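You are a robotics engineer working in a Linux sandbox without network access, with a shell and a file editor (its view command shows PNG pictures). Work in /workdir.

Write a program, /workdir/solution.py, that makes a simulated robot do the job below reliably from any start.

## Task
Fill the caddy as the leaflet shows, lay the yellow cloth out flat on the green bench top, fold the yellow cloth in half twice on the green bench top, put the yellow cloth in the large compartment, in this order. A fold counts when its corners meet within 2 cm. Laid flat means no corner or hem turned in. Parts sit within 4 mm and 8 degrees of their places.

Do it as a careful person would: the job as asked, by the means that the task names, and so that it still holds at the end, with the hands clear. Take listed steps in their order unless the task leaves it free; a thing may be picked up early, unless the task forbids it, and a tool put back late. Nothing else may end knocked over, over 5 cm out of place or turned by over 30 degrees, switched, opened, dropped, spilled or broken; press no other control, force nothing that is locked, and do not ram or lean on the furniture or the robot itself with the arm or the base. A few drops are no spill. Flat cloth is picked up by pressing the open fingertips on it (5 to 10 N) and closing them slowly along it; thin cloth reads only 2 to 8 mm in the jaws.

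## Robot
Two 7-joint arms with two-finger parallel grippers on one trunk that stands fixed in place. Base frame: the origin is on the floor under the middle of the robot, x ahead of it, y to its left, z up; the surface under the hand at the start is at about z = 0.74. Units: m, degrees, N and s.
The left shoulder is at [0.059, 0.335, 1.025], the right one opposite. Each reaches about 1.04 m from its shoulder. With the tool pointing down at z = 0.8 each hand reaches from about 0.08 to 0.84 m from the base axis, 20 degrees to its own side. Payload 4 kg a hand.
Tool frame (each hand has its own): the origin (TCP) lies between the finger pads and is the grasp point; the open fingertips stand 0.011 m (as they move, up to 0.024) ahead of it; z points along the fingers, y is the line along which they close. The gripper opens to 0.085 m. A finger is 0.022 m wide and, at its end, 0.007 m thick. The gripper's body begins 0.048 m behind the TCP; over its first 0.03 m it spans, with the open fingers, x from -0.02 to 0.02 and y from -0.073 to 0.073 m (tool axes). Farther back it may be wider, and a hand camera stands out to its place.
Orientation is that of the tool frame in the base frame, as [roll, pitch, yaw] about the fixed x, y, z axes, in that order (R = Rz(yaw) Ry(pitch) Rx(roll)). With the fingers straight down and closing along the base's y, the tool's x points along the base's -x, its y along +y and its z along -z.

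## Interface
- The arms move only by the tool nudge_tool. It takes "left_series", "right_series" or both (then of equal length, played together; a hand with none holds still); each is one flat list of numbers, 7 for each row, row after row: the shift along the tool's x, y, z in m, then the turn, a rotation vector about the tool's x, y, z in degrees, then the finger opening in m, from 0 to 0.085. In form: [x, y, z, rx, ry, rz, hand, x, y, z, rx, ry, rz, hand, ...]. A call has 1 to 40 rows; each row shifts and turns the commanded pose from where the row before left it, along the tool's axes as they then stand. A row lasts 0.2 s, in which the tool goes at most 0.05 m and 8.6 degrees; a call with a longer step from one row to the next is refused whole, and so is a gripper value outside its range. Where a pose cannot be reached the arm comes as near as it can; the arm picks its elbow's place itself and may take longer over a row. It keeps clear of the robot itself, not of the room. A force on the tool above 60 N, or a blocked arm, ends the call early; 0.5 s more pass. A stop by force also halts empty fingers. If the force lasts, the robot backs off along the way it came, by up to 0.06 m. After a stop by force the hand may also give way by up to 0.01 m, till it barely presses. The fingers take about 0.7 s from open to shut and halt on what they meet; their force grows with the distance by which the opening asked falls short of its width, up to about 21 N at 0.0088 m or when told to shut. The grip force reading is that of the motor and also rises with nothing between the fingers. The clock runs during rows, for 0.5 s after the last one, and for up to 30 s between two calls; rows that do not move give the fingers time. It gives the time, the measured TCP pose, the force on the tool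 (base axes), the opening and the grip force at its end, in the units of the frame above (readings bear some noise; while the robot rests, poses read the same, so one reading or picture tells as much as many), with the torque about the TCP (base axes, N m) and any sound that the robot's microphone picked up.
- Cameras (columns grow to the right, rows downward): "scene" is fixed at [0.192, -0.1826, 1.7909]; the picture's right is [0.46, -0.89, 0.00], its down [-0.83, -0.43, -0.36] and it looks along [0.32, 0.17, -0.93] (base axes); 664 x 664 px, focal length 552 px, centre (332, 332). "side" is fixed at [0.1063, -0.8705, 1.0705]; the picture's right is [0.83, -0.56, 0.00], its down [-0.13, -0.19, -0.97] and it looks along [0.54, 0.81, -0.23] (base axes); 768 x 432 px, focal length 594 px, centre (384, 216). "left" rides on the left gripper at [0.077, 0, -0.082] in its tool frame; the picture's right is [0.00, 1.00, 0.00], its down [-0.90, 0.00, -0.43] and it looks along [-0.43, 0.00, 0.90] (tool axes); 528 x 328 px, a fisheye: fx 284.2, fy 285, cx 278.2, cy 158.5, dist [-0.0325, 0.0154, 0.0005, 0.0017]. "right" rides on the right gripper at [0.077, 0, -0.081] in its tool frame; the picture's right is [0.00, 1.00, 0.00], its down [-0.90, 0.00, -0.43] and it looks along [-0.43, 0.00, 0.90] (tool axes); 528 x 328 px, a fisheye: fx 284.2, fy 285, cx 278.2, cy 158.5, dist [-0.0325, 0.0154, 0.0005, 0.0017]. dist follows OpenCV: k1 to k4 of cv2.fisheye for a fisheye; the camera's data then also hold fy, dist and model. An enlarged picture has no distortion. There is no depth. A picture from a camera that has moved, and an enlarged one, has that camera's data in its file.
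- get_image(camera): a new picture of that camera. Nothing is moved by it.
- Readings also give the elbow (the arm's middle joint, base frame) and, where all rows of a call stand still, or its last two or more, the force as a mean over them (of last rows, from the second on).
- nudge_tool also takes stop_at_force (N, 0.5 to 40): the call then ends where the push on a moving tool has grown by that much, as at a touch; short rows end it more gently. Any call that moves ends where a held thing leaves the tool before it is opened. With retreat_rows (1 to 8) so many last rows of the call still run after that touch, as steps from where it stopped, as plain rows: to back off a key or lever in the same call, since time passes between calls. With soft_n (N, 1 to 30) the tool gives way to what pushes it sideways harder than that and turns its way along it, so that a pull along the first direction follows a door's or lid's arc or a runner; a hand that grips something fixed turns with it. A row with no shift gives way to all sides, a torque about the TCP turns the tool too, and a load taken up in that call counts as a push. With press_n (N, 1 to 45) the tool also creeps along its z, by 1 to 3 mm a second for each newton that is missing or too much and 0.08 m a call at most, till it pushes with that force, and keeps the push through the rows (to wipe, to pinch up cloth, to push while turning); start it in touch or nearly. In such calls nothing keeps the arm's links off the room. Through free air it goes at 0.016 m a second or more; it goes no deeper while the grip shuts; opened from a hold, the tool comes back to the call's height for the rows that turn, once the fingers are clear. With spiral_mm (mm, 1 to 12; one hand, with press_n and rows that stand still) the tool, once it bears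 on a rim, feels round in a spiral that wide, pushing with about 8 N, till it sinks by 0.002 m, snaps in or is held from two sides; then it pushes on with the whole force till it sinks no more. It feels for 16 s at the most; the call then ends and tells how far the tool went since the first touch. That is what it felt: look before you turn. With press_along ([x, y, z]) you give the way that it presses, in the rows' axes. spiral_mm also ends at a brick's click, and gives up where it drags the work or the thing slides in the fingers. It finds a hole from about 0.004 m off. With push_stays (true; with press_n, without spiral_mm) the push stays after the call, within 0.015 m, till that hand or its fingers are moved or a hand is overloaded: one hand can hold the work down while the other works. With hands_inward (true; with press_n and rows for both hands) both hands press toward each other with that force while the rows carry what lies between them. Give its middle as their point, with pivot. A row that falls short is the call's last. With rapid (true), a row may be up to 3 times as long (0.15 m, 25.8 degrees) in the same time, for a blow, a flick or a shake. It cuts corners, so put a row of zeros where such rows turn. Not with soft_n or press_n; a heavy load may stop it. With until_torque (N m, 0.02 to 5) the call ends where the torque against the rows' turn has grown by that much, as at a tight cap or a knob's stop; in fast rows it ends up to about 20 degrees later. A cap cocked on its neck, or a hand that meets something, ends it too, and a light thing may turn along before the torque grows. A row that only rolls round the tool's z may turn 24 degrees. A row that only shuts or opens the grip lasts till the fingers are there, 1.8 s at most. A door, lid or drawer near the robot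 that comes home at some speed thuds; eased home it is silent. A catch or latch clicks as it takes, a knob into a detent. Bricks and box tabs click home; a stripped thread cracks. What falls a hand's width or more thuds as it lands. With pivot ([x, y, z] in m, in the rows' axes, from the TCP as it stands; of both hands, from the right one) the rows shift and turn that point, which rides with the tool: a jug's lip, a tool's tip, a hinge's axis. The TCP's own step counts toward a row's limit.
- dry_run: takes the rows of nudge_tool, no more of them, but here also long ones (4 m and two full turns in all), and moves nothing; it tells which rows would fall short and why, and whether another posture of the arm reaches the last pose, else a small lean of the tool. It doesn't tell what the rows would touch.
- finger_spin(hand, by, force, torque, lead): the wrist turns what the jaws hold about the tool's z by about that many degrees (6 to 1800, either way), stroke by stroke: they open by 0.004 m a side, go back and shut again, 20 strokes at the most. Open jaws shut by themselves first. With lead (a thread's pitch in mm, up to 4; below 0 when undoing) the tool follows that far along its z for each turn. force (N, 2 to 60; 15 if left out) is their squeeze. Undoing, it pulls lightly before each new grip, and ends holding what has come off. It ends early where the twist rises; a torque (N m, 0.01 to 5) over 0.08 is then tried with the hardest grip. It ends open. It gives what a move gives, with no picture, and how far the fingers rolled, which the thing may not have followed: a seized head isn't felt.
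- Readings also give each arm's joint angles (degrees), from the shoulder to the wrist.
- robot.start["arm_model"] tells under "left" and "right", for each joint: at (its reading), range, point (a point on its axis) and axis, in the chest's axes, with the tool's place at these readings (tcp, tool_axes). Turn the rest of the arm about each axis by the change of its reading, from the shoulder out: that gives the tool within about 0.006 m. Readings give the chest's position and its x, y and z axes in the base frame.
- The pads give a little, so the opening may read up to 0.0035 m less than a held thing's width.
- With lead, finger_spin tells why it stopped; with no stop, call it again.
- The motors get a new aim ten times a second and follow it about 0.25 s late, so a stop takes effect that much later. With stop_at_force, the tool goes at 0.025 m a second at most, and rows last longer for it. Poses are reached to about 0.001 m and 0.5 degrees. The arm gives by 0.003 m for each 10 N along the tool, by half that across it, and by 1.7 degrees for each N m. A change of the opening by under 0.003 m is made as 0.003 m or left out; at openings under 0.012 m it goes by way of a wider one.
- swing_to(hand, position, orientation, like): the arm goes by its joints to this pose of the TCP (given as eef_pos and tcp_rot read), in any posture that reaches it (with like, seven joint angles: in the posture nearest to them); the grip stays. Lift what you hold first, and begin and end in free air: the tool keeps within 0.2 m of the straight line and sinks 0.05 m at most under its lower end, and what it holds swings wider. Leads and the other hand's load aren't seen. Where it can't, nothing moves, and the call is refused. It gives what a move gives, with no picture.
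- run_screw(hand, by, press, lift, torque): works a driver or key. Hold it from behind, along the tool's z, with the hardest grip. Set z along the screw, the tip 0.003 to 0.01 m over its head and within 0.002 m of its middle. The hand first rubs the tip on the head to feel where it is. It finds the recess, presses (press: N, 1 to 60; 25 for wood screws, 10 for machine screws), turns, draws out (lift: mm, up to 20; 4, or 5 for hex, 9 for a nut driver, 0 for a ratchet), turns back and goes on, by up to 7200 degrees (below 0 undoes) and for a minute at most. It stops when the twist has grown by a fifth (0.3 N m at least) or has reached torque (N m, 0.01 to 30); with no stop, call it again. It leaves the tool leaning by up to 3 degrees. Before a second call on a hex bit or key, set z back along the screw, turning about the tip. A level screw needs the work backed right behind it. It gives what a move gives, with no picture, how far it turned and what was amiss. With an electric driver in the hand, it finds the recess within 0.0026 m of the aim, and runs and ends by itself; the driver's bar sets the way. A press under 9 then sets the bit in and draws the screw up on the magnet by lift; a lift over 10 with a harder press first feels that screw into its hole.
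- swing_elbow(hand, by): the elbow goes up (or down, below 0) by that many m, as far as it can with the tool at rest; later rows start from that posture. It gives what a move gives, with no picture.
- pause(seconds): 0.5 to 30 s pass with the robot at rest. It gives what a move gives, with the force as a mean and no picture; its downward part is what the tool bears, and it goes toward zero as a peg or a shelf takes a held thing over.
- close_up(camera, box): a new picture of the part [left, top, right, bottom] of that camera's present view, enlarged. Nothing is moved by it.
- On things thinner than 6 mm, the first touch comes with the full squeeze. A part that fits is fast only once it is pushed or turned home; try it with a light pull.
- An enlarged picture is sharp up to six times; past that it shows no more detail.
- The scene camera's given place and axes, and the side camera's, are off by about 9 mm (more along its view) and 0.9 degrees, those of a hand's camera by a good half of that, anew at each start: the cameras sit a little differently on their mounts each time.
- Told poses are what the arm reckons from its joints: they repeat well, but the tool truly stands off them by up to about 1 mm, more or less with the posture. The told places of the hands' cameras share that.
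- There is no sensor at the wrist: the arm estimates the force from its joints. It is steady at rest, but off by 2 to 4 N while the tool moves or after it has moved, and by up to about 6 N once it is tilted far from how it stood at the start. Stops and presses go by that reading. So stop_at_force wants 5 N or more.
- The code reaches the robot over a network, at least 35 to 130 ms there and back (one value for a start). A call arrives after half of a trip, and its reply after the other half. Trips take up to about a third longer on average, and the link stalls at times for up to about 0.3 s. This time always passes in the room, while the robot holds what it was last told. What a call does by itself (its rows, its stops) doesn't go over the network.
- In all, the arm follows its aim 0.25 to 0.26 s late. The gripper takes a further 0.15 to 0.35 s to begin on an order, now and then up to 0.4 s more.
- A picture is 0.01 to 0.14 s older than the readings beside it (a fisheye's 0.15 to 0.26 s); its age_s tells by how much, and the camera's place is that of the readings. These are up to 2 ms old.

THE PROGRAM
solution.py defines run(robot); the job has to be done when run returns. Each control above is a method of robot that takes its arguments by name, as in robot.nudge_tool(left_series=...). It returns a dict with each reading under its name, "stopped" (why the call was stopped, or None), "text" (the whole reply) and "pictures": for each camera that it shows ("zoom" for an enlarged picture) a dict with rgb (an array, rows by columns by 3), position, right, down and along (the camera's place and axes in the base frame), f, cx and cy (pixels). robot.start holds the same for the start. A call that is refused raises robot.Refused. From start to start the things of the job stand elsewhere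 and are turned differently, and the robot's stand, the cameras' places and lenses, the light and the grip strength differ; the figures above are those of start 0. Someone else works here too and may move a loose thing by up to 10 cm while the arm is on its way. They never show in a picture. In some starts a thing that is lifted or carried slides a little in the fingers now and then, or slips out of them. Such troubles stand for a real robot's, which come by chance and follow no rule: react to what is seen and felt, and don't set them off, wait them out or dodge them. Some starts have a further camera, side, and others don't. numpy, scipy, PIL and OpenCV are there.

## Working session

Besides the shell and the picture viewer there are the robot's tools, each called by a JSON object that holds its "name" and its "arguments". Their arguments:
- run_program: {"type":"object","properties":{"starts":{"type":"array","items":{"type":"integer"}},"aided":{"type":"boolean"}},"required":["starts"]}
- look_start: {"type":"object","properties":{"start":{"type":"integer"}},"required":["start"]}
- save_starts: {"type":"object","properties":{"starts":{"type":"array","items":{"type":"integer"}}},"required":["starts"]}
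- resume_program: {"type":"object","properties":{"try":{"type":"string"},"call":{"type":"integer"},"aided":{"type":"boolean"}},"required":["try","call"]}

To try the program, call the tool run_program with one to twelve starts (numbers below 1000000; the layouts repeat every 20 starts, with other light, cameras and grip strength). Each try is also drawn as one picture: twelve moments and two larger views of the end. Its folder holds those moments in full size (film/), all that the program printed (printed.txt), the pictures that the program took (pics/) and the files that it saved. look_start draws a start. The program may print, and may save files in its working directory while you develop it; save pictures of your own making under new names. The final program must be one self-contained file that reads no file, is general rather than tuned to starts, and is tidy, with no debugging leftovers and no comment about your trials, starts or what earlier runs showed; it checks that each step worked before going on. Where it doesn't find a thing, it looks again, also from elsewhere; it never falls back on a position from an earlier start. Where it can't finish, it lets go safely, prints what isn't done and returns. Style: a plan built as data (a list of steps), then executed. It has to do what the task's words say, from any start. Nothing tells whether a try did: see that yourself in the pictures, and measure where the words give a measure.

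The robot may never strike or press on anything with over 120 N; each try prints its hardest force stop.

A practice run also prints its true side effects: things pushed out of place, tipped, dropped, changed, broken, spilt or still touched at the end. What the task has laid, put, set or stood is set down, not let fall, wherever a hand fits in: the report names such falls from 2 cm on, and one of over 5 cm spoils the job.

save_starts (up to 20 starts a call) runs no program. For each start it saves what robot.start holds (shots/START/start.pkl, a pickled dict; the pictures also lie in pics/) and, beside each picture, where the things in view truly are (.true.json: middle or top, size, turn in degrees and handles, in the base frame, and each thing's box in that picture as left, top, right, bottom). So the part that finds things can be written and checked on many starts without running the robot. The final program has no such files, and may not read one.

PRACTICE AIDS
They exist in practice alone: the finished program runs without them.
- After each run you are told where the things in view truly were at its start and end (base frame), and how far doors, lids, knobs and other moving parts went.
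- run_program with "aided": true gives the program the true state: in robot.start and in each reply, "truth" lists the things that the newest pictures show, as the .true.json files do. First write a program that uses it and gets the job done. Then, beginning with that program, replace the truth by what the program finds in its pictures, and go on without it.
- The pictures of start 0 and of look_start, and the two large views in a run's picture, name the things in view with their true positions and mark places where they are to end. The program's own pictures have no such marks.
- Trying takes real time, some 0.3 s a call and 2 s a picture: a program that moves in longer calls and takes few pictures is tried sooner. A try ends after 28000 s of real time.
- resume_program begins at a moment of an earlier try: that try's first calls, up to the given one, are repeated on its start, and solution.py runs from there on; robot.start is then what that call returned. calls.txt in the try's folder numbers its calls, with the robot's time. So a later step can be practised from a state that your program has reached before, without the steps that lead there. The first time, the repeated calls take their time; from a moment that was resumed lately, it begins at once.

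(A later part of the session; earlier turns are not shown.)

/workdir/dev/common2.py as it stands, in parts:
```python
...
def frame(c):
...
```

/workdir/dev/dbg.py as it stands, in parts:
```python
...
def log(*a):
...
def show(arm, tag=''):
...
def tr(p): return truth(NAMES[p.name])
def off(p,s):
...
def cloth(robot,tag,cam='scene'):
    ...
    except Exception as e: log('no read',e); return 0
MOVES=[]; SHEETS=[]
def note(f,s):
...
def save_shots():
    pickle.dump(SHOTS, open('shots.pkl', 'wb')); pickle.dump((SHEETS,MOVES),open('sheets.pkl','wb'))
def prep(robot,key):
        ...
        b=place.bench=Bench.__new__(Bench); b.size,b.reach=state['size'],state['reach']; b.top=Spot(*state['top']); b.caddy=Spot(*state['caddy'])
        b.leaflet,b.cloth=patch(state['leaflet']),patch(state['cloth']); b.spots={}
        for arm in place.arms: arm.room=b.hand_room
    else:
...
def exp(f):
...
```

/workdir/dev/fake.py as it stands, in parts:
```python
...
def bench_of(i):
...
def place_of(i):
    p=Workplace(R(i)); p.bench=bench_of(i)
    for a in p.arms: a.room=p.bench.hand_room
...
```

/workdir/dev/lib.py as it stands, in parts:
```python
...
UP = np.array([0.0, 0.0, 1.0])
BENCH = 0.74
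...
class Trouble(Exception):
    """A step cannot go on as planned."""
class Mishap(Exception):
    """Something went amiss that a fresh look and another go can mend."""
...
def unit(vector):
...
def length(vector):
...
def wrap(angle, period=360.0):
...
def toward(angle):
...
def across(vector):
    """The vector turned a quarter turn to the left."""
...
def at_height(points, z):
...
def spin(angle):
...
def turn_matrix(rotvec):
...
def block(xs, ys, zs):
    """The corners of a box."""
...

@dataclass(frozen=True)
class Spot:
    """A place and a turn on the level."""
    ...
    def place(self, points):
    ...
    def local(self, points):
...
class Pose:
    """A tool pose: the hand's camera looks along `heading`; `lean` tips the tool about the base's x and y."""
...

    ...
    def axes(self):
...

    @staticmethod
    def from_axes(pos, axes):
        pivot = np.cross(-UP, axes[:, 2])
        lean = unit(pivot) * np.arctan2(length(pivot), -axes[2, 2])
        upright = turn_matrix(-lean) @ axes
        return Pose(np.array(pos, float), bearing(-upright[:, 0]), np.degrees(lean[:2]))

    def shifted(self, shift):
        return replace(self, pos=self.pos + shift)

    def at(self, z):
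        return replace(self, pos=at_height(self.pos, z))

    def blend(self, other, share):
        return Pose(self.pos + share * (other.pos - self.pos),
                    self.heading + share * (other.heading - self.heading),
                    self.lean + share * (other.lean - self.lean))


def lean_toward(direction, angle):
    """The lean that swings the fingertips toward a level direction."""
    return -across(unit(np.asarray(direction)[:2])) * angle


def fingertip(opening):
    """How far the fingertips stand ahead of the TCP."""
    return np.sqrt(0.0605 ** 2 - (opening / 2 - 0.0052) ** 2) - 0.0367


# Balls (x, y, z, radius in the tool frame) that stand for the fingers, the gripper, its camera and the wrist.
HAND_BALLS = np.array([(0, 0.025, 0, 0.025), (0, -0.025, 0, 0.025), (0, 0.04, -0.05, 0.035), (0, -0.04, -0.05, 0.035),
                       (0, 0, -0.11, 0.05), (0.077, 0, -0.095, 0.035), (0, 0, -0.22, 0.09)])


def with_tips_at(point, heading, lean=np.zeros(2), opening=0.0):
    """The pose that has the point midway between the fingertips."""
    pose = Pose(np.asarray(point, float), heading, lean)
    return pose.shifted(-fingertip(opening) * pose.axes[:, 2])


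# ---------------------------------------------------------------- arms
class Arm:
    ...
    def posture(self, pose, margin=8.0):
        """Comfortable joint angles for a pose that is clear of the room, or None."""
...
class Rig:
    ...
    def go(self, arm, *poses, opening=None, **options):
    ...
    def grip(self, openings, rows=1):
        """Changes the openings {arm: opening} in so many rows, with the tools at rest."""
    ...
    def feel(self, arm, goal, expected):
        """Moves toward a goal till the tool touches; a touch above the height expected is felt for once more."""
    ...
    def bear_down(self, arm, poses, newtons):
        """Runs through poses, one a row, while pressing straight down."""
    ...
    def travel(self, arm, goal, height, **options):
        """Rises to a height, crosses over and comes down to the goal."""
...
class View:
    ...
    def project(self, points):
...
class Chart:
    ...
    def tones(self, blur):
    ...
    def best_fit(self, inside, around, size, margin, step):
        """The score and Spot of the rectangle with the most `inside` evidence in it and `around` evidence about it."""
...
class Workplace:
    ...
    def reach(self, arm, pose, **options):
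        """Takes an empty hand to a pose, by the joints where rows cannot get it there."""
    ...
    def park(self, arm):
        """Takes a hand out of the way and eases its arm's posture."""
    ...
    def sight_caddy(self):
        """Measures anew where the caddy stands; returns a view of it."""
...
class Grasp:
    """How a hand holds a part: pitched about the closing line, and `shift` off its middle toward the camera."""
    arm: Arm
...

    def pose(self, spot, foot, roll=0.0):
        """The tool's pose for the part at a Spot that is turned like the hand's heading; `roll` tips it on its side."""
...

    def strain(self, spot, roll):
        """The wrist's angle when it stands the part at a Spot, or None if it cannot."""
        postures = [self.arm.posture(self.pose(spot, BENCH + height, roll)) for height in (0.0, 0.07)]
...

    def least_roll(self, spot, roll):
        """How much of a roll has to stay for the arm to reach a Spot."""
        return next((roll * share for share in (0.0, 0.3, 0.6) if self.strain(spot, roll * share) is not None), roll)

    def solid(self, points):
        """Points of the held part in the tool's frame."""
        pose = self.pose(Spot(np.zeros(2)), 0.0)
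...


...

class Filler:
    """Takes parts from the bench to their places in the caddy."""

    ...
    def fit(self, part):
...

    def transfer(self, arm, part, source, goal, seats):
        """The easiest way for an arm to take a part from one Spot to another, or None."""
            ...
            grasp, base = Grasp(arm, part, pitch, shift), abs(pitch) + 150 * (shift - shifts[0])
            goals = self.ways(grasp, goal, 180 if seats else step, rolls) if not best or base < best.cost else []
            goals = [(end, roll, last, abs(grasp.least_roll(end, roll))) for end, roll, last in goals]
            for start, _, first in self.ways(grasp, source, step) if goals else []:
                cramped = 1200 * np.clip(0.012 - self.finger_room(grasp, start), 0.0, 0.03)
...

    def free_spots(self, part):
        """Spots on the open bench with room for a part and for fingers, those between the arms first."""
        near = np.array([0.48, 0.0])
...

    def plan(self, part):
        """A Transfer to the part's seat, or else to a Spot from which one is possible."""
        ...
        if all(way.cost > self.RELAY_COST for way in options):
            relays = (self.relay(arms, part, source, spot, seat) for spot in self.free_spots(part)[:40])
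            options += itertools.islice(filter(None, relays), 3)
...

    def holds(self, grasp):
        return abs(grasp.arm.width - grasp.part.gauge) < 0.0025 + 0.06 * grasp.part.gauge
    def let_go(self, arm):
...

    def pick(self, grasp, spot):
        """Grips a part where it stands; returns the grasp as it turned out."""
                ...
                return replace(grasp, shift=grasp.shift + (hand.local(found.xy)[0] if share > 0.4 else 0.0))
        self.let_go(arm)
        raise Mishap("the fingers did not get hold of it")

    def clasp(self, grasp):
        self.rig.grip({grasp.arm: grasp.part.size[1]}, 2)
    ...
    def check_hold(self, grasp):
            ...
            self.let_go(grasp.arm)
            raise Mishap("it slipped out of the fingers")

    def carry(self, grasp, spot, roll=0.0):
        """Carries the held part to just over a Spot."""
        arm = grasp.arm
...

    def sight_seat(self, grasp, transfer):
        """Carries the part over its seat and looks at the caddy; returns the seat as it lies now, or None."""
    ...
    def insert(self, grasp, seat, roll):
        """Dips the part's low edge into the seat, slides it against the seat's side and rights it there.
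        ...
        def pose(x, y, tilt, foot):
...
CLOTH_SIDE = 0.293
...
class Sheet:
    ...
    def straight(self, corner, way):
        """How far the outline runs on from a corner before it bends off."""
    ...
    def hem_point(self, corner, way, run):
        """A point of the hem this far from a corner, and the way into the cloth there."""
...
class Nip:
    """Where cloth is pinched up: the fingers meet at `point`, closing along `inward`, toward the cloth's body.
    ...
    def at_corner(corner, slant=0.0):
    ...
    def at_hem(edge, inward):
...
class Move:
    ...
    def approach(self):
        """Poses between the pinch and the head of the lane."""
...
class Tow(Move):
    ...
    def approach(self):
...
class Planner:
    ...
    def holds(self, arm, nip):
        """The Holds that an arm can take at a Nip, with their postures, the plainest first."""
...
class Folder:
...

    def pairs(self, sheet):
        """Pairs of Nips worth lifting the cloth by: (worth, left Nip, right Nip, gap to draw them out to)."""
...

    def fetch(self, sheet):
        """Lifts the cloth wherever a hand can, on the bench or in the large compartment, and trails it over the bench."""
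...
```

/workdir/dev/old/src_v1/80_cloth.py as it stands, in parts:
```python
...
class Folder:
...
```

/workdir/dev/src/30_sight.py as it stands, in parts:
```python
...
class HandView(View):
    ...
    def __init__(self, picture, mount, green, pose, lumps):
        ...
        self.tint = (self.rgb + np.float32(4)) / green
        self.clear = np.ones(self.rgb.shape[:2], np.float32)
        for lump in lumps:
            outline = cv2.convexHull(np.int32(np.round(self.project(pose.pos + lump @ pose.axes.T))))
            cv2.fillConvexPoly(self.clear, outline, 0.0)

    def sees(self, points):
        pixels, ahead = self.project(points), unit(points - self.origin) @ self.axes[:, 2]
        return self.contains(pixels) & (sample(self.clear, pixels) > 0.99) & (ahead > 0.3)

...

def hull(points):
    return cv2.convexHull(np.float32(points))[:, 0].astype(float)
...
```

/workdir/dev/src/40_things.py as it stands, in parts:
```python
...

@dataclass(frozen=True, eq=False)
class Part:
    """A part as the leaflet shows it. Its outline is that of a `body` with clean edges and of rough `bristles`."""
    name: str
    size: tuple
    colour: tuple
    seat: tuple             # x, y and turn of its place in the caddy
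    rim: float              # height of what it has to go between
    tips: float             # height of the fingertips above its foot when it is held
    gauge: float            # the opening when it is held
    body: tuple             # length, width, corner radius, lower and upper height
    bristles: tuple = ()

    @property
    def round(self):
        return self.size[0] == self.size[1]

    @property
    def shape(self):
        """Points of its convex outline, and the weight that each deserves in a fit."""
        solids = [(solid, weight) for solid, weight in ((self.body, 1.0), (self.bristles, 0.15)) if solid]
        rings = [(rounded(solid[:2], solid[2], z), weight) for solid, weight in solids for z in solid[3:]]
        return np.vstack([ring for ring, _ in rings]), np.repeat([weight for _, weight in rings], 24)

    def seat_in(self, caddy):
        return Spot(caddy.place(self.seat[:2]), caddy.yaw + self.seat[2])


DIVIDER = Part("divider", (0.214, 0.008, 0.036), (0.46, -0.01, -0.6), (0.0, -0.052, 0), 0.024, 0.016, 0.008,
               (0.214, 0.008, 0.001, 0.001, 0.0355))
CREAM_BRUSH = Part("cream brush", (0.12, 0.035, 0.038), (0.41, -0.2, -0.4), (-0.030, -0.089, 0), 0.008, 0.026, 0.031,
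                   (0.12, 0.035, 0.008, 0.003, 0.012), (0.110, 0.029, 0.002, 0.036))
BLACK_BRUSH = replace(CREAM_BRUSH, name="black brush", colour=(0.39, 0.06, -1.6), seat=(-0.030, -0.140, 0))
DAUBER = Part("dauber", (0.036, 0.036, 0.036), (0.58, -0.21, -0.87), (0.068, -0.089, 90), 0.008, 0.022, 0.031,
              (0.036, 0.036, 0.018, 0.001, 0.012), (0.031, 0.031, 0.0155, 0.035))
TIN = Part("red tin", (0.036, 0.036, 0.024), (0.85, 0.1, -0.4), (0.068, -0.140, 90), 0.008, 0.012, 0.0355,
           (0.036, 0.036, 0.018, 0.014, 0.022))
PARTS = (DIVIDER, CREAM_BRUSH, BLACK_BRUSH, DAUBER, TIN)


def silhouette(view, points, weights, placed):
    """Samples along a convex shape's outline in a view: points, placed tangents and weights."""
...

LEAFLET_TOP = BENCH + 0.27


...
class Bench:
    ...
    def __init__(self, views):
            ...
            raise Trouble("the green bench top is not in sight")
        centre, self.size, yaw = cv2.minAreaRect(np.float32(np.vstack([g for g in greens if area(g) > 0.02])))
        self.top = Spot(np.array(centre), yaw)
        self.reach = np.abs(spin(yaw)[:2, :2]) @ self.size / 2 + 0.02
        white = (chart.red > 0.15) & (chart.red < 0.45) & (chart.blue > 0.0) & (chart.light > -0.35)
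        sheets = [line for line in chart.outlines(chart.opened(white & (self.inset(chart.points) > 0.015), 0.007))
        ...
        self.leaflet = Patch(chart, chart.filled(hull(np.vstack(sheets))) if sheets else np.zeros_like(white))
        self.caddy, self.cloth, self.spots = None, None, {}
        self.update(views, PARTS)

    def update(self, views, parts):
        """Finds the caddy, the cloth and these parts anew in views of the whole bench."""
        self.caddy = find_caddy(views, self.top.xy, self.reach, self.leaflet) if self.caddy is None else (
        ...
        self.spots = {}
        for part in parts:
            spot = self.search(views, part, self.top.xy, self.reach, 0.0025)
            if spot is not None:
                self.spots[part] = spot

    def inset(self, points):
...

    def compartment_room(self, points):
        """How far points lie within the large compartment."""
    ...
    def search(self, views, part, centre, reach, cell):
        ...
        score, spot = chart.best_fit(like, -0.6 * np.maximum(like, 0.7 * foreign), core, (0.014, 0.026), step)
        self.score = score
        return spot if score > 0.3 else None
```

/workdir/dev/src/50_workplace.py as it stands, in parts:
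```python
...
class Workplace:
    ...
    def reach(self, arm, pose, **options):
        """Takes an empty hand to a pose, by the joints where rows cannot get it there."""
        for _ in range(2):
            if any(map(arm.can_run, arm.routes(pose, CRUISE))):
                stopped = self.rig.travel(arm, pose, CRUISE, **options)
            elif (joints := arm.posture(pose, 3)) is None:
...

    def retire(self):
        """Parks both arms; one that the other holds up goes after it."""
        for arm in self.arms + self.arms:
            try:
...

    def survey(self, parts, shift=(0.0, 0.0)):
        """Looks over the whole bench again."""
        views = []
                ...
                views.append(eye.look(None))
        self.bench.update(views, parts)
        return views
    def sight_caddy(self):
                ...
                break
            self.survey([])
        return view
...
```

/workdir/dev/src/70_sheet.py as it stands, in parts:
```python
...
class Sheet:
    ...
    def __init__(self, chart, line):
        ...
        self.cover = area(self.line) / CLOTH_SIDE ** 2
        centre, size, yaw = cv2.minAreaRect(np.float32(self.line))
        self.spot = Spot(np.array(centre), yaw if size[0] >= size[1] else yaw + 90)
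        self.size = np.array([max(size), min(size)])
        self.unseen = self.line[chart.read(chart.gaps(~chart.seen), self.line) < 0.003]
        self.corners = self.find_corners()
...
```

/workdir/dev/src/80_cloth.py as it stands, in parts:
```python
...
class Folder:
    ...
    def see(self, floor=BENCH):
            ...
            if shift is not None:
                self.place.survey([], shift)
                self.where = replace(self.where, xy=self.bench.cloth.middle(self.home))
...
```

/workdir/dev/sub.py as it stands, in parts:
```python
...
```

View /workdir/my/a.png

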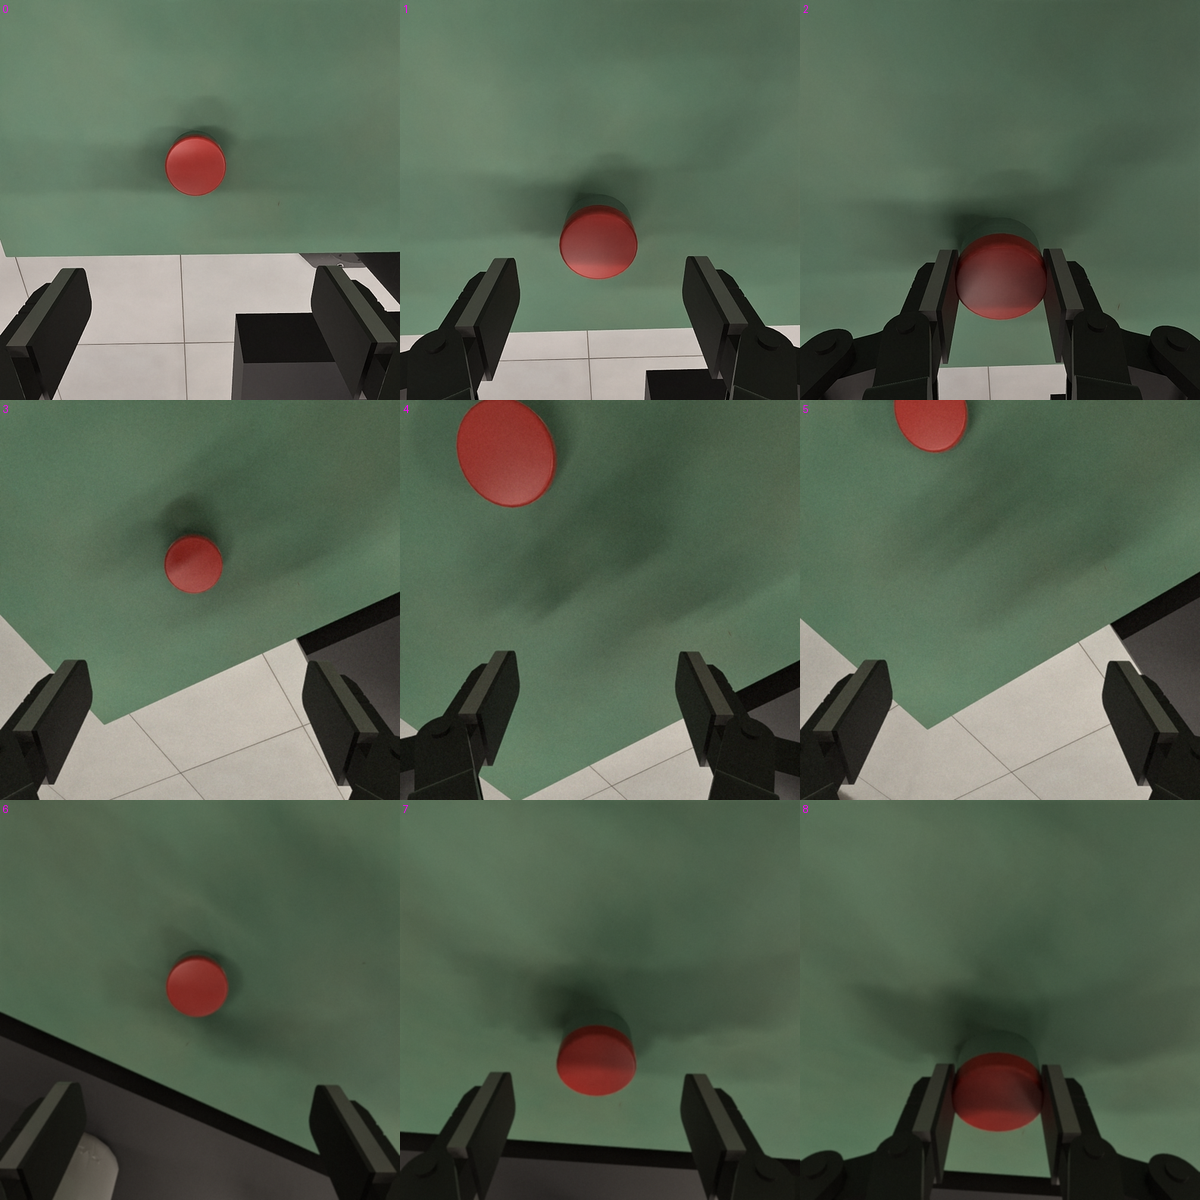

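```bash
cd /workdir/dev; grep -h ' examine ' ../runs/0[4-8]*/log.txt | python3 -c "
import sys,re,numpy as np
v=[float(re.search(r' (\d\.\d+) ',l)[1]) for l in sys.stdin]; print(len(v),np.histogram(v,[0,.3,.4,.5,.6,.7,.8,.9,1.01])[0])"
cp -r src src_bak_2100
python3 - <<'E'
from sub import *
# ---- sight
sub('src/30_sight.py',
('''        self.clear = np.ones(self.rgb.shape[:2], np.float32)
        for lump in lumps:
            outline = cv2.convexHull(np.int32(np.round(self.project(pose.pos + lump @ pose.axes.T))))
            cv2.fillConvexPoly(self.clear, outline, 0.0)
''','''        self.clear = np.ones(self.rgb.shape[:2], np.float32)
        self.hide(pose.pos + lump @ pose.axes.T for lump in lumps)

    def hide(self, lumps):
        """Blanks out convex lumps, each given by points on it."""
        for lump in lumps:
            cv2.fillConvexPoly(self.clear, cv2.convexHull(np.int32(np.round(self.project(lump)))), 0.0)
'''),
('''def hull(points):''','''def bounding(outline):
    """The Spot of the least rectangle round an outline, turned along its length, and its size."""
    centre, size, yaw = cv2.minAreaRect(np.float32(outline))
    return Spot(np.array(centre), yaw if size[0] >= size[1] else yaw + 90), np.array([max(size), min(size)])


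def hull(points):'''))
sub('src/70_sheet.py',
('''        centre, size, yaw = cv2.minAreaRect(np.float32(self.line))
        self.spot = Spot(np.array(centre), yaw if size[0] >= size[1] else yaw + 90)
        self.size = np.array([max(size), min(size)])
''','''        self.spot, self.size = bounding(self.line)
'''))
# ---- things
between('src/40_things.py','@dataclass(frozen=True, eq=False)\nclass Part','def silhouette','''@dataclass(frozen=True, eq=False)
class Part:
    """A part as the leaflet shows it. Its outline is that of a `body` with clean edges and of rough `bristles`."""
    name: str
    size: tuple
    colour: tuple           # of its top
    underside: tuple        # the colour of its foot
    seat: tuple             # x, y and turn of its place in the caddy
    rim: float              # height of what it has to go between
    tips: float             # height of the fingertips above its foot when it is held
    gauge: float            # the opening when it is held
    body: tuple             # length, width, corner radius, lower and upper height
    bristles: tuple = ()
    quarters: int = 0       # how many quarter turns it has fallen over
    doubt: float = 0.0      # how unsure the gauge is

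    @property
    def round(self):
        return self.size[0] == self.size[1] and self.quarters != 1

    @property
    def shape(self):
        """Points of its convex outline, and the weight that each deserves in a fit."""
        solids = [(solid, weight) for solid, weight in ((self.body, 1.0), (self.bristles, 0.15)) if solid]
        rings = [(rounded(solid[:2], solid[2], z), weight) for solid, weight in solids for z in solid[3:]]
        points = np.vstack([ring for ring, _ in rings]) - UP * self.size[2 - self.quarters % 2] / 2
        points = points @ turn_matrix([-self.quarters * np.pi / 2, 0.0, 0.0]).T + UP * self.size[2] / 2
        return points, np.repeat([weight for _, weight in rings], 24)

    def fallen(self, quarters):
        """The part as it lies on its side (1), with its foot toward -y, or upside down (2)."""
        size = (self.size[0], self.size[2], self.size[1]) if quarters == 1 else self.size
        return replace(self, size=size, tips=max(size[2] - 0.016, 0.001), gauge=size[1], quarters=quarters, doubt=0.004)

    def seat_in(self, caddy):
        return Spot(caddy.place(self.seat[:2]), caddy.yaw + self.seat[2])


WALNUT = (0.58, -0.05, -0.5)
DIVIDER = Part("divider", (0.214, 0.008, 0.036), (0.46, -0.01, -0.6), WALNUT, (0.0, -0.052, 0),
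               0.024, 0.016, 0.008, (0.214, 0.008, 0.001, 0.001, 0.0355))
CREAM_BRUSH = Part("cream brush", (0.12, 0.035, 0.038), (0.41, -0.2, -0.4), WALNUT, (-0.030, -0.089, 0),
                   0.008, 0.026, 0.031, (0.12, 0.035, 0.008, 0.003, 0.012), (0.110, 0.029, 0.002, 0.036))
BLACK_BRUSH = replace(CREAM_BRUSH, name="black brush", colour=(0.39, 0.06, -1.6), seat=(-0.030, -0.140, 0))
DAUBER = Part("dauber", (0.036, 0.036, 0.036), (0.58, -0.21, -0.87), (0.5, -0.22, 0.1), (0.068, -0.089, 90),
              0.008, 0.022, 0.031, (0.036, 0.036, 0.018, 0.001, 0.012), (0.031, 0.031, 0.0155, 0.035))
TIN = Part("red tin", (0.036, 0.036, 0.024), (0.85, 0.1, -0.4), (0.25, 0.05, 0.0), (0.068, -0.140, 90),
           0.008, 0.012, 0.0355, (0.036, 0.036, 0.018, 0.014, 0.022))
PARTS = (DIVIDER, CREAM_BRUSH, BLACK_BRUSH, DAUBER, TIN)


''')
sub('src/40_things.py',
('''LEAFLET_TOP = BENCH + 0.27
''','''def make_out(view, part, guess):
    """How a part lies near a guess: (the part as it lies, its Spot, how well its outline and its colours fit)."""
    options = []
    for lie in (part, part.fallen(1)) + (() if part is DIVIDER else (part.fallen(2),)):
        chart = Chart([view], BENCH + lie.size[2] - 0.003, guess.xy, lie.size[0] / 2 + 0.03, 0.001)
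        faces = [(likeness(chart, colour, 0.0015), block(np.linspace(-0.2, 0.2, 7) * lie.size[0], [y * lie.size[1]], [0.0]))
                 for colour, y in zip((part.colour, part.colour, part.underside, part.underside)[lie.quarters:], (0.22, -0.33))]
        for turn in range(0, 360, 360 if lie.quarters != 1 else 30 if part.round else 180):
            spot, share = fit_part(view, lie, replace(guess, yaw=guess.yaw + turn), (24, 14, 8, 4, 3))
            spot = spot if share > 0.3 else replace(guess, yaw=guess.yaw + turn)
            options.append((lie, spot, share, np.mean([chart.read(like, spot.place(line)) for like, line in faces])))
    log('  make_out',[(o[0].quarters,round(o[1].yaw),round(o[2],2),round(float(o[3]),2)) for o in sorted(options,key=lambda o:-o[2]-2*o[3])[:4]])
    return max(options, key=lambda option: option[2] + 2 * option[3])


LEAFLET_TOP = BENCH + 0.27
'''),
('''        centre, self.size, yaw = cv2.minAreaRect(np.float32(np.vstack([g for g in greens if area(g) > 0.02])))
        self.top = Spot(np.array(centre), yaw)
        self.reach = np.abs(spin(yaw)[:2, :2]) @ self.size / 2 + 0.02
''','''        self.top, self.size = bounding(np.vstack([line for line in greens if area(line) > 0.02]))
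        self.reach = np.abs(spin(self.top.yaw)[:2, :2]) @ self.size / 2 + 0.02
'''),
('''        self.caddy, self.cloth, self.spots = None, None, {}
        self.update(views, PARTS)
''','''        self.caddy, self.cloth = None, None
        self.spots, self.seated = {}, []        # the parts that stand on the bench, and those that are in their places
        self.update(views)
'''),
('''    def update(self, views, parts):
        """Finds the caddy, the cloth and these parts anew in views of the whole bench."""''',
'''    def update(self, views, but=None):
        """Finds the caddy, the cloth and the loose parts, leaving out one, anew in views of the whole bench."""'''),
('''        for part in parts:
            spot = self.search(views, part, self.top.xy, self.reach, 0.0025)
            if spot is not None:
                self.spots[part] = spot
''','''        for part in PARTS:
            if part is not but and part not in self.seated:
                if (spot := self.search(views, part, self.top.xy, self.reach, 0.0025)) is not None:
                    self.spots[part] = spot
'''),
('''    def compartment_room(self, points):''','''    def height(self, points):
        """How high above the bench the known things stand at these points."""
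        gap = self.caddy.gap(points, CADDY_SIZE)
        within = np.where(self.compartment_room(points) > 0, CADDY_FLOOR, CADDY_FLOOR + TIN.rim)
        heights = [np.where(gap < -CADDY_WALL - 0.002, within - BENCH, (gap < 0.002) * (CADDY_TOP - BENCH)),
                   0.012 * (self.cloth.gap(points) < 0)]
        heights += [(spot.gap(points, part.size) < 0.002) * part.size[2] for part, spot in self.spots.items()]
        heights += [(part.seat_in(self.caddy).gap(points, part.size) < 0.001) * (part.size[2] + CADDY_FLOOR - BENCH)
                    for part in self.seated]
        return np.max(heights, axis=0)

    def compartment_room(self, points):'''),
('''        self.score = score
        return spot if score > 0.3 else None''','''        return spot if score > 0.3 else None

    def strays(self, views, centre, reach, cell):
        """Outlines of what lies on the bench and is none of the known things, the largest first."""
        caddy = block(*(np.linspace(-0.5, 0.5, 5) * (side + 0.006) for side in CADDY_SIZE), (BENCH, CADDY_TOP + 0.002))
        lumps = [self.caddy.place(caddy)]
        lumps += [part.seat_in(self.caddy).place(1.1 * part.shape[0]) + CADDY_FLOOR * UP for part in self.seated]
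        lumps += [spot.place(1.1 * part.shape[0]) + BENCH * UP for part, spot in self.spots.items()]
        for view in views:
            view.hide(lumps)
        chart = Chart(views, BENCH + 0.02, centre, reach, cell)
        foreign = chart.seen & ~is_green(chart) & ~is_yellow(chart) & (self.leaflet.gap(chart.points) > 0.005)
        foreign &= self.inset(chart.points) > 0.012
        return [line for line in chart.outlines(chart.opened(foreign, 0.006)) if area(line) > 0.0002]'''))
# ---- workplace
sub('src/50_workplace.py',
('''    def retire(self):
        """Parks both arms; one that the other holds up goes after it."""
''','''    def withdraw(self, arm):
        """Opens the fingers a little and draws them back from what they held."""
        self.rig.grip({arm: arm.width + 0.007}, 2)
        self.rig.go(arm, arm.aim.shifted(-0.045 * arm.aim.axes[:, 2]), speed=0.12)

    def put_down(self):
        """Lowers whatever a hand still holds till it rests, and lets go of it."""
        for arm in self.arms:
            if arm.opening < 0.001 < arm.width:
                low = arm.aim.at(min(arm.aim.pos[2], BENCH + 0.03))
                log('put down',arm.side,arm.width)
                self.rig.feel(arm, low, low.pos[2])
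                self.withdraw(arm)

    def retire(self):
        """Lets go and parks both arms; one that the other holds up goes after it."""
        self.put_down()
'''),
('''    def survey(self, parts, shift=(0.0, 0.0)):
        """Looks over the whole bench again."""''','''    def survey(self, shift=(0.0, 0.0), but=None):
        """Looks over the whole bench again; returns the views."""'''),
('self.bench.update(views, parts)','self.bench.update(views, but)'),
('''        for _ in range(2):
            view = self.look_at(arm, at_height(self.bench.caddy.xy, CADDY_TOP), 0.4, caddy.yaw, None)
''','''        heading = arm.sign * 100 + wrap(caddy.yaw - arm.sign * 100, 180)
        for _ in range(2):
            view = self.look_at(arm, at_height(self.bench.caddy.xy, CADDY_TOP), 0.4, heading, None)
'''),
('self.survey([])','self.survey()'))
sub('src/80_cloth.py',('self.place.survey([], shift)','self.place.survey(shift)'))
E
```

```text
310 [  0   5  32   1   1   2  61 208]
```

```bash
cd /workdir/dev; cat > src/55_handling.py <<'E'
# ---------------------------------------------------------------- handling parts

@dataclass(frozen=True)
class Grasp:
    """How a hand holds a part: pitched about the closing line, and `shift` off its middle toward the camera."""
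    arm: Arm
    part: Part
    pitch: float
    shift: float

    def pose(self, spot, foot, roll=0.0):
        """The tool's pose for the part at a Spot that is turned like the hand's heading; `roll` tips it toward -y."""
        tips = [-self.shift, 0.0, self.part.tips + 0.008 * abs(toward(self.pitch)[1])]
        upright = with_tips_at(tips, 0.0, lean_toward((1.0, 0.0), self.pitch), self.part.gauge)
        turn = spin(spot.yaw) @ turn_matrix(np.radians([roll, 0.0, 0.0]))
        foot += abs(toward(roll)[1]) * self.part.size[1] / 2
        return Pose.from_axes(at_height(spot.xy, foot) + turn @ upright.pos, turn @ upright.axes)

    def centred(self, middle, heading, roll):
        """The tool's pose that has the part's middle at a point."""
        pose = self.pose(Spot(np.zeros(2), heading), 0.0, roll)
        return replace(pose, pos=middle - pose.axes @ self.solid(UP * self.part.size[2] / 2))

    def strain(self, spot, roll):
        """The wrist's angle when it stands the part at a Spot, or None if it cannot."""
        postures = [self.arm.posture(self.pose(spot, BENCH + height, roll)) for height in (0.0, 0.07)]
        return None if any(joints is None for joints in postures) else float(np.degrees(postures[0][6]))

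    def ways(self, spot, step, rolls=(0,)):
        """The turns of a Spot, `step` apart, at which it works, each with its roll and its wrist angle."""
        turned = [replace(spot, yaw=spot.yaw + turn) for turn in range(0, 360, step)]
        return [(way, roll, strain) for way in turned for roll in rolls if (strain := self.strain(way, roll)) is not None]

    def least_roll(self, spot, roll):
        """How much of a roll has to stay for the arm to reach a Spot."""
        return next((roll * share for share in (0.0, 0.3, 0.6) if self.strain(spot, roll * share) is not None), roll)

    def solid(self, points):
        """Points of the held part in the tool's frame."""
        pose = self.pose(Spot(np.zeros(2)), 0.0)
        return (points - pose.pos) @ pose.axes

    def fingers(self, spot, near, far):
        """Points of the ground under the fingers, between these distances from the part's middle line."""
        sides = np.outer((1, -1), np.linspace(near, far, 6)).ravel()
        return spot.place(block(np.array([-0.011, 0.0, 0.011]) - self.shift, sides, [0.0]))

    @property
    def firm(self):
        """Whether the opening tells that the part is between the fingers."""
        slack = 0.0025 + 0.06 * self.part.gauge + self.part.doubt
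        return self.arm.width > 0.005 and abs(self.arm.width - self.part.gauge) < slack


class Handler:
    """Grips, carries and sets down parts."""

    PITCHES = (0, 7, -7, 14, -14, 22, -22)

    def __init__(self, place):
        self.place, self.rig, self.bench = place, place.rig, place.bench

    def free_spots(self, part):
        """Spots on the open bench with room for a part and for fingers, those between the arms first."""
        near = np.array([0.48, 0.0])
        grid = block(np.arange(-0.3, 0.31, 0.03), np.arange(-0.39, 0.4, 0.03), [0.0])[:, :2] + near
        outline = block(np.linspace(-0.5, 0.5, 7) * part.size[0], np.array([-0.5, 0.5]) * part.size[1], [0.0])
        spots = []
        for yaw in (0,) if part.round else (0, 45, 90, 135):
            points = grid[:, None] + Spot(np.zeros(2), yaw).place(outline[:, :2])
            room = np.minimum(self.bench.room(points, but=part), self.bench.inset(points)).min(1)
            spots += [(length(xy - near) - 4 * min(gap, 0.06), Spot(xy, yaw)) for xy, gap in zip(grid, room) if gap > 0.03]
        return [spot for _, spot in sorted(spots, key=lambda pair: pair[0])[:40]]

    def clasp(self, grasp):
        self.rig.grip({grasp.arm: min(grasp.part.size[1], grasp.arm.opening)}, 2)
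        self.rig.grip({grasp.arm: 0.0})
        return grasp.firm

    def check_hold(self, grasp):
        if not grasp.firm:
            log('LOST',grasp.arm.width); show(grasp.arm); self.rig.robot.get_image(camera='scene'); log(tr(grasp.part))
            raise Mishap("it slipped out of the fingers")

    def carry(self, grasp, spot, roll=0.0):
        """Carries the held part to just over a Spot."""
        arm = grasp.arm
        line = np.linspace(arm.aim.pos[:2], spot.xy, 20)
        height = 0.085 if self.bench.cloth.gap(line).min() < grasp.part.size[0] / 2 + 0.04 else 0.056
        goal = grasp.pose(spot, BENCH + 0.056, roll)
        level = grasp.pose(spot, BENCH + 0.056, grasp.least_roll(spot, roll))
        stopped = self.rig.travel(arm, level, level.pos[2] + height - 0.056, speed=0.12)
        self.check_hold(grasp)
        stopped = stopped or self.rig.go(arm, goal, speed=0.12, still=2)
        self.check_hold(grasp)
        if stopped:
            raise Mishap("the hand did not get through with it")

    def set_down(self, grasp, spot, roll=0.0):
        arm, pose = grasp.arm, grasp.pose(spot, BENCH, roll)
        self.carry(grasp, spot, roll)
        self.rig.feel(arm, pose.shifted(-0.002 * UP), pose.pos[2])
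        self.rig.bear_down(arm, [arm.aim] * (5 + int(grasp.part.doubt / 0.003)), 6)
        log('set',grasp.part.name,round((arm.pose.pos[2]-pose.pos[2])*1000,1),arm.force,arm.width)
        self.check_hold(grasp)
        self.place.withdraw(arm)
E
cat > src/58_retrieving.py <<'E'
class Retriever(Handler):
    """Finds a part that has gone astray and stands it upright on the open bench."""

    def __init__(self, place):
        super().__init__(place)
        self.noted = None

    def retrieve(self, part, last):
        """Leaves the part among the bench's spots; `last` is the Spot where it was last seen, if any."""
        for spot in self.whereabouts(part, last):
            for _ in range(5):
                found = self.inspect(part, spot)
                if found is None:
                    break
                lie, spot, share = found
                if lie is part and share > 0.65:
                    self.bench.spots[part] = spot
                    return
                spot = self.right(part, lie, spot)
        raise Mishap("it is not in sight")

    # ---- finding

    def whereabouts(self, part, last):
        """Spots on the bench at which the part may be."""
        if last is not None:
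            yield last
        if (spot := self.in_caddy(part)) is not None:
            yield self.clear_away(part, spot, CADDY_FLOOR)
        for shift in ((0.0, 0.0), (-0.06, 0.03)):
            views = self.place.survey(shift, but=part)
            for outline in self.bench.strays(views, self.bench.top.xy, self.bench.reach, 0.0025)[:4]:
                yield bounding(outline)[0]

    def chart_caddy(self):
        view = self.place.sight_caddy()
        return self.bench.caddy, Chart([view], CADDY_TOP, self.bench.caddy.xy, 0.27, 0.0015)

    def note_caddy(self):
        """Keeps a picture of the caddy, against which a part that falls into it will show."""
        self.noted = self.chart_caddy()

    def in_caddy(self, part):
        """The Spot of a part that has come to lie in or on the caddy since that was noted, or None."""
        (was, before), (caddy, now) = self.noted, self.chart_caddy()
        points = was.place(caddy.local(now.points))
        change = np.dstack([before.read(old, points) - new for old, new in zip(before.tones(1.0), now.tones(1.0))])
        change = np.clip(length(change / (0.08, 0.08, 0.25)) - 0.5, 0.0, 1.0)
        change *= now.seen & (before.read(before.seen, points) > 0.99) & ~is_green(now) & ~is_yellow(now)
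        change *= caddy.gap(now.points, CADDY_SIZE) < part.size[0] / 2
        score, spot = now.best_fit(change, -0.5 * change, (part.size[0] - 0.008, 0.022), (0.012, 0.026), 6)
        log('REC in caddy?',round(score,2),round(float(caddy.gap(spot.xy,CADDY_SIZE)),3),off(part,spot)); CHANGES.append(change)
        return spot if score > 0.3 and caddy.gap(spot.xy, CADDY_SIZE) < 0.012 else None

    def inspect(self, part, spot):
        """Looks from close by; returns the part as it lies, its Spot and the share of its outline that fits, or None."""
        target, distance = at_height(spot.xy, BENCH + 0.02), 0.2 + 0.4 * part.size[0]
        arm = self.rig.left if spot.xy[1] > 0 else self.rig.right
        for _ in range(2):
            view = self.place.look_at(arm, target, distance, arm.sign * 100 + wrap(spot.yaw - arm.sign * 100, 180))
            guesses = [bounding(outline)[0] for outline in self.bench.strays([view], spot.xy, 0.2, 0.0015)[:3]]
            if not guesses:
                return None
            lie, spot, share, likeness = max((make_out(view, part, guess) for guess in guesses),
                                             key=lambda option: option[2] + 2 * option[3])
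            log('REC inspect',lie.quarters,round(share,2),round(float(likeness),2),off(part,spot),tr(part) and tr(part)['tilt'])
            if length(spot.xy - target[:2]) < 0.04:
                break
            target = at_height(spot.xy, target[2])
        return (lie, spot, share) if likeness > 0.2 else None

    # ---- righting

    def right(self, part, lie, spot):
        """Brings a part one step nearer to standing on the open bench; returns the Spot where it is left."""
        if lie is part or (self.bench.room(spot.place(lie.shape[0])).min() < 0.008 and lie.quarters == 2):
            return self.clear_away(part, spot, BENCH)
        if part is DIVIDER:
            return self.stand_divider(lie, spot)
        return self.move(lie, spot, BENCH, nod=-68) if lie.round else self.move(lie, spot, BENCH, roll=50)

    def clear_away(self, part, spot, floor):
        """Takes a part, whichever way it lies, to the open bench."""
        lie = part.fallen(2 if part.round else 1)
        return self.move(replace(lie, doubt=0.03), spot, floor)

    def takes(self, lie, spot, floor, shifts):
        """Ways to grip a part with the fingertips above the things next to it, the best first: (Grasp, Spot, opening)."""
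        options = []
        for arm, pitch, shift in itertools.product(self.place.arms, self.PITCHES, shifts):
            grasp = Grasp(arm, lie, pitch, shift)
            for (way, _, strain), spare in itertools.product(grasp.ways(spot, 30 if lie.round else 180), (0.034, 0.014)):
                ground = self.bench.height(grasp.fingers(way, lie.size[1] / 2, (lie.size[1] + spare) / 2 + 0.008))
                tips = max(lie.tips, BENCH + ground.max() + 0.001 - floor)
                cost = 3000 * (tips - lie.tips) + abs(pitch) + 150 * abs(shift - shifts[0]) - 300 * spare + abs(strain) / 50
                options.append((cost, replace(grasp, part=replace(lie, tips=tips)), way, lie.size[1] + spare))
        return [option[1:] for option in sorted(options, key=lambda option: option[0])]

    def landing(self, grasp, spots, roll=0.0):
        """The first of these Spots on which a grasp can set its part down, or None."""
        for spot in spots:
            for way, _, _ in sorted(grasp.ways(spot, 30 if grasp.part.round else 180, (roll,)), key=lambda way: abs(way[2])):
                pose = grasp.pose(way, BENCH, roll)
                if self.bench.room(pose.pos[:2] - np.outer((0.05, 0.1), pose.axes[:2, 2])).min() > 0.04:
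                    return way
        return None

    def take(self, grasp, spot, floor, opening):
        arm, pose = grasp.arm, grasp.pose(spot, floor)
        self.place.park(self.rig.other(arm))
        self.place.reach(arm, grasp.pose(spot, floor + 0.07), opening=opening, still=2)
        if self.rig.feel(arm, pose, pose.pos[2]):
            self.rig.go(arm, arm.aim.shifted((fingertip(grasp.part.gauge) - fingertip(opening)) * UP))
        log('REC take',arm.side,grasp.pitch,grasp.shift,round(grasp.part.tips,3),opening,'short',round(arm.pose.pos[2]-pose.pos[2],3))
        if not self.clasp(grasp):
            raise Mishap("the fingers did not get hold of it")
        log('  width',arm.width)

    def move(self, lie, spot, floor, roll=0.0, nod=0.0):
        """Sets a part down on the open bench, rolled toward its foot or nodding so far that it drops on that side."""
        spots = self.free_spots(lie)
        shifts = (0.0,) if lie.size[0] < 0.1 else np.array([0.0, 0.2, -0.2]) * lie.size[0]
        for grasp, way, opening in self.takes(lie, spot, floor, shifts)[:30]:
            tipped, tilt = replace(grasp, pitch=grasp.pitch + nod), roll * np.sign(toward(way.yaw - spot.yaw)[0])
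            if (goal := self.landing(tipped, spots, tilt)) is not None:
                log('REC move',roll,nod,goal.xy,goal.yaw)
                self.take(grasp, way, floor, opening)
                self.set_down(tipped, goal, tilt)
                return goal
        raise Trouble(f"no hand can take the {lie.name} up where it lies")

    def stand_divider(self, lie, spot):
        """Takes the flat divider by its edges and passes it to the other hand, which takes it by its faces."""
        spots = self.free_spots(DIVIDER)
        for giver, way, opening in self.takes(lie, spot, BENCH, (0.06,))[:12]:
            taker = Grasp(self.rig.other(giver.arm), DIVIDER, 0, 0.04)
            goal = self.landing(taker, spots)
            for x, heading in itertools.product((0.42, 0.38, 0.46), (0, 180)):
                middle, roll = np.array([x, 0.0, BENCH + 0.1]), -45 * giver.arm.sign * toward(heading)[0]
                giving, taking = giver.centred(middle, heading, roll), taker.centred(middle, heading + 180, roll)
                ready = taking.shifted(-0.06 * taking.axes[:, 2])
                if goal and all(arm.posture(pose) is not None
                                for arm, pose in ((giver.arm, giving), (taker.arm, taking), (taker.arm, ready))):
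                    log('REC hand over',giver.arm.side,x,heading)
                    self.take(giver, way, BENCH, opening)
                    self.pass_on(giver, giving, taker, (ready, taking))
                    self.set_down(taker, goal)
                    return goal
        raise Trouble("the hands cannot stand the divider up")

    def pass_on(self, giver, giving, taker, approach):
        self.rig.travel(giver.arm, giving, giving.pos[2], speed=0.12)
        self.check_hold(giver)
        self.place.reach(taker.arm, approach[0], opening=0.036)
        stopped = self.rig.go(taker.arm, approach[1], speed=0.05, still=2)
        log('  taker',stopped,taker.arm.force); self.rig.robot.get_image(camera='scene')
        if stopped or not self.clasp(taker):
            self.place.withdraw(taker.arm)
            self.place.park(taker.arm)
            raise Mishap("the other hand did not get hold of it")
        self.place.withdraw(giver.arm)
        self.place.park(giver.arm)
E
python3 - <<'E'
from sub import *
p='src/60_filling.py'
between(p,'@dataclass(frozen=True)\nclass Grasp','@dataclass(frozen=True)\nclass Transfer','')
between(p,'class Filler:','    def transfer(self','''class Filler(Handler):
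    """Takes parts from the bench to their places in the caddy."""

    RELAY_COST = 10
    GOES = 14

    def __init__(self, place):
        super().__init__(place)
        self.retriever = Retriever(place)

    def fit(self, part):
        self.retriever.note_caddy()
        last = None
        for _ in range(self.GOES):
            try:
                if part not in self.bench.spots:
                    self.retriever.retrieve(part, last)
                if self.attempt(part):
                    self.bench.seated.append(part)
                    return
            except Mishap as mishap:
                print(f"{part.name}: {mishap}")
                log('MISHAP',part.name,mishap)
                self.place.put_down()
                last = self.bench.spots.pop(part, None)
        raise Trouble(f"the {part.name} does not get into its place")

    def attempt(self, part):
        """Moves a part to its seat or to where the other hand can take it; tells whether it is seated."""
        transfer = self.plan(part)
        arm = transfer.grasp.arm
        self.examine(arm, part, transfer.source.yaw)
        transfer = self.plan(part)
        if transfer.grasp.arm is not arm:
            return False
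        grasp = self.pick(transfer.grasp, transfer.source)
        if not transfer.seats:
            self.stand(grasp, transfer.goal)
            return False
        seat = self.sight_seat(grasp, transfer)
        if seat is None:
            self.stand(grasp, transfer.source)
            self.place.sight_caddy()
            return False
        if not self.insert(grasp, seat, transfer.roll):
            log('MISHAP did not go home')
            self.rig.go(arm, arm.aim.shifted(0.03 * UP), speed=0.06)
            self.stand(grasp, transfer.source)
            return False
        return True

    def examine(self, arm, part, heading):
        """Measures from close by where a part stands."""
        for _ in range(3):
            guess = self.bench.spots[part]
            view = self.place.look_at(arm, at_height(guess.xy, BENCH + 0.02), 0.17 + 0.4 * part.size[0], heading)
            spot = self.bench.search([view], part, guess.xy, 0.2, 0.0015)
            if spot is None:
                raise Mishap("it is not where it was")
            fitted, share = fit_part(view, part, spot)
            self.bench.spots[part] = fitted if share > 0.6 else spot
            log('examine',part.name,round(share,2),off(part,fitted),off(part,spot))
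            if share > 0.6 and length(spot.xy - guess.xy) < 0.04:
                return
        raise Mishap("it does not stand as it should")

    # ---- planning

    def finger_room(self, grasp, spot):
        side = grasp.part.size[1] / 2 + 0.015
        return float(self.bench.room(grasp.fingers(spot, side, side + 0.012), but=grasp.part).min())

''')
between(p,'    def free_spots(self','    def plan(self','')
between(p,'    def holds(self','    def pick(self','')
between(p,'    def clasp(self','    def sight_seat(self','''    def stand(self, grasp, spot):
        self.set_down(grasp, spot)
        self.bench.spots[grasp.part] = spot

''')
sub(p,('self.ways(grasp, goal, 180 if seats else step, rolls)','grasp.ways(goal, 180 if seats else step, rolls)'),
('self.ways(grasp, source, step)','grasp.ways(source, step)'),('self.free_spots(part)[:40]','self.free_spots(part)'),
('        self.let_go(arm)\n        raise Mishap("the fingers did not','        self.place.withdraw(arm)\n        raise Mishap("the fingers did not'))
# cloth: new trust
p='src/80_cloth.py'
between(p,'    def pairs(self','    def fetch(self','''    @staticmethod
    def pairs(sheet):
        """Pairs of Nips worth lifting the cloth by: (worth, left Nip, right Nip, gap to draw them out to)."""
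        for one, other in itertools.permutations(sheet.corners, 2):
            chord = one.tip - other.tip
            body = unit(-across(chord))
            if (sheet.line.mean(0) - one.tip) @ body > 0 and 0.17 < length(chord) < CLOTH_SIDE + 0.008:
                square = min(one.inward @ unit(body - unit(chord)), other.inward @ unit(body + unit(chord)))
                worth = one.trust * other.trust * np.exp(square - 1)
                yield worth, Nip.at_corner(one, -45), Nip.at_corner(other, 45), CORNER_GAP + 0.003
        for corner, way in itertools.product(sheet.corners, (1, -1)):
            run = min(sheet.straight(corner, way) - 0.02, 0.25)
            if run > 0.16:
                nips = (Nip.at_corner(corner, -45 * way), Nip.at_hem(*sheet.hem_point(corner, way, run)))
                yield (0.12 * corner.trust * run / CLOTH_SIDE, *nips[::way], 0.0)

    def hang_out(self, sheet):
        """Lifts the cloth by two promising places and lays it out again; tells whether there are any."""
        options = [(worth * weight * self.dice.uniform(0.75, 1.0), face, *rest) for worth, *rest in self.pairs(sheet)
                   for face, weight in ((-1, 1.0), (1, 0.3 if sheet.cover > 0.8 else 0.65)) if worth > 0.04]
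        for worth, face, left, right, gap in sorted(options, key=lambda option: -option[0])[:10]:
            span = min(length(left.point - right.point), CORNER_GAP)
            move = self.planner.move_home((left, right), span, replace(SPREAD, face=face), self.home)
            if move is not None:
                log('pair',round(worth,2),'hem' if gap==0 else '')
                self.perform(move, gap)
                return True
            log('  no move for',round(worth,2),face)
        return False

    def toss(self, sheet):
        """Lifts the cloth by one of its likeliest corners and trails it over the bench."""
        corners = sorted(sheet.corners, key=lambda corner: corner.angle - 100 * corner.trust + self.dice.uniform(0, 30))
        for corner, face in itertools.product(corners, (-1, 1)):
            move = self.planner.move_home((Nip.at_corner(corner),), 0.0, replace(TRAIL, face=face), self.home)
            if move is not None:
                log('toss',round(corner.angle),round(corner.trust,2))
                return self.perform(move)
        self.fetch(sheet)

''')
sub('dbg.py',("MOVES=[]; SHEETS=[]","MOVES=[]; SHEETS=[]; CHANGES=[]"),("open('sheets.pkl','wb'))","open('sheets.pkl','wb')); pickle.dump(CHANGES,open('changes.pkl','wb'))"),
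("b.spots={}\n        for arm","b.spots={}; b.seated=list(PARTS)\n        for arm"))
sub('fake.py',("p.bench=bench_of(i)","p.bench=bench_of(i); p.bench.seated=[]"))
E
./build.sh empty.py; cat src/60_filling.py | sed -n 75,135p; python3 -m pyflakes lib.py 2>&1 | grep -v "undefined name '\(log\|show\|off\|offc\|tr\|truth\|inhand\|note\|MOVES\|SHOTS\)'"
```

```text
            if share > 0.6 and length(spot.xy - guess.xy) < 0.04:
                return
        raise Mishap("it does not stand as it should")

    # ---- planning

    def finger_room(self, grasp, spot):
        side = grasp.part.size[1] / 2 + 0.015
        return float(self.bench.room(grasp.fingers(spot, side, side + 0.012), but=grasp.part).min())

    def transfer(self, arm, part, source, goal, seats):
        """The easiest way for an arm to take a part from one Spot to another, or None."""
        step = 30 if part.round else 180
        shifts = (0.035, 0.06) if part is DIVIDER else (0.0,) if part.round else (0.0, 0.03)
        rolls = (0,) if not seats else (12, -12) if part is DIVIDER else (6, -6, 9, -9)
        best = None
        for pitch, shift in itertools.product(self.PITCHES, shifts):
            grasp, base = Grasp(arm, part, pitch, shift), abs(pitch) + 150 * (shift - shifts[0])
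            goals = grasp.ways(goal, 180 if seats else step, rolls) if not best or base < best.cost else []
            goals = [(end, roll, last, abs(grasp.least_roll(end, roll))) for end, roll, last in goals]
            for start, _, first in grasp.ways(source, step) if goals else []:
                cramped = 1200 * np.clip(0.012 - self.finger_room(grasp, start), 0.0, 0.03)
                for end, roll, last, slant in goals:
                    cost = base + cramped + abs(roll) / 10 + slant * (30 if part is DIVIDER else 2.5)
                    cost += (abs(first - last) + abs(first) / 2) / 100
                    if not best or cost < best.cost:
                        best = Transfer(grasp, start, end, roll, seats, cost)
        return best

    def plan(self, part):
        """A Transfer to the part's seat, or else to a Spot from which one is possible."""
        source, seat = self.bench.spots[part], part.seat_in(self.bench.caddy)
        arms = sorted(self.place.arms, key=lambda arm: length(arm.shoulder[:2] - seat.xy))
        options = [way for arm in arms if (way := self.transfer(arm, part, source, seat, True))]
        if all(way.cost > self.RELAY_COST for way in options):
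            relays = (self.relay(arms, part, source, spot, seat) for spot in self.free_spots(part))
            options += itertools.islice(filter(None, relays), 3)
        if not options:
            raise Trouble(f"no hand can bring the {part.name} to its place")
        return min(options, key=lambda way: way.cost)

    def relay(self, arms, part, source, spot, seat):
        """The first of two Transfers that seat a part by way of a Spot, with the cost of both, or None."""
        second = self.transfer(arms[0], part, spot, seat, True)
        firsts = [way for arm in arms if second and (way := self.transfer(arm, part, source, spot, False))]
        first = min(firsts, key=lambda way: way.cost, default=None)
        return first and replace(first, cost=first.cost + second.cost + self.RELAY_COST)

    # ---- handling

    def pick(self, grasp, spot):
        """Grips a part where it stands; returns the grasp as it turned out."""
        arm, part, pose = grasp.arm, grasp.part, grasp.pose(spot, BENCH)
        spare = np.clip(2 * self.finger_room(grasp, spot) + 0.02, 0.012, 0.03)
        above = pose.shifted((part.size[2] - part.tips + 0.015) * UP)
        self.place.reach(arm, above, opening=part.size[1] + spare, still=3)
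        found, share = fit_part(self.place.eyes[arm].look(), part, spot, (20, 10, 4))
        log('pre',part.name,round(share,2),(spot.local(found.xy)*1000).round(1),off(part,found))
        if share < 0.35 or length(found.xy - spot.xy) > 0.006:
            raise Mishap("it is not where it was")
        blocked = self.rig.feel(arm, pose, pose.pos[2])
python3.13: No module named pyflakes
```

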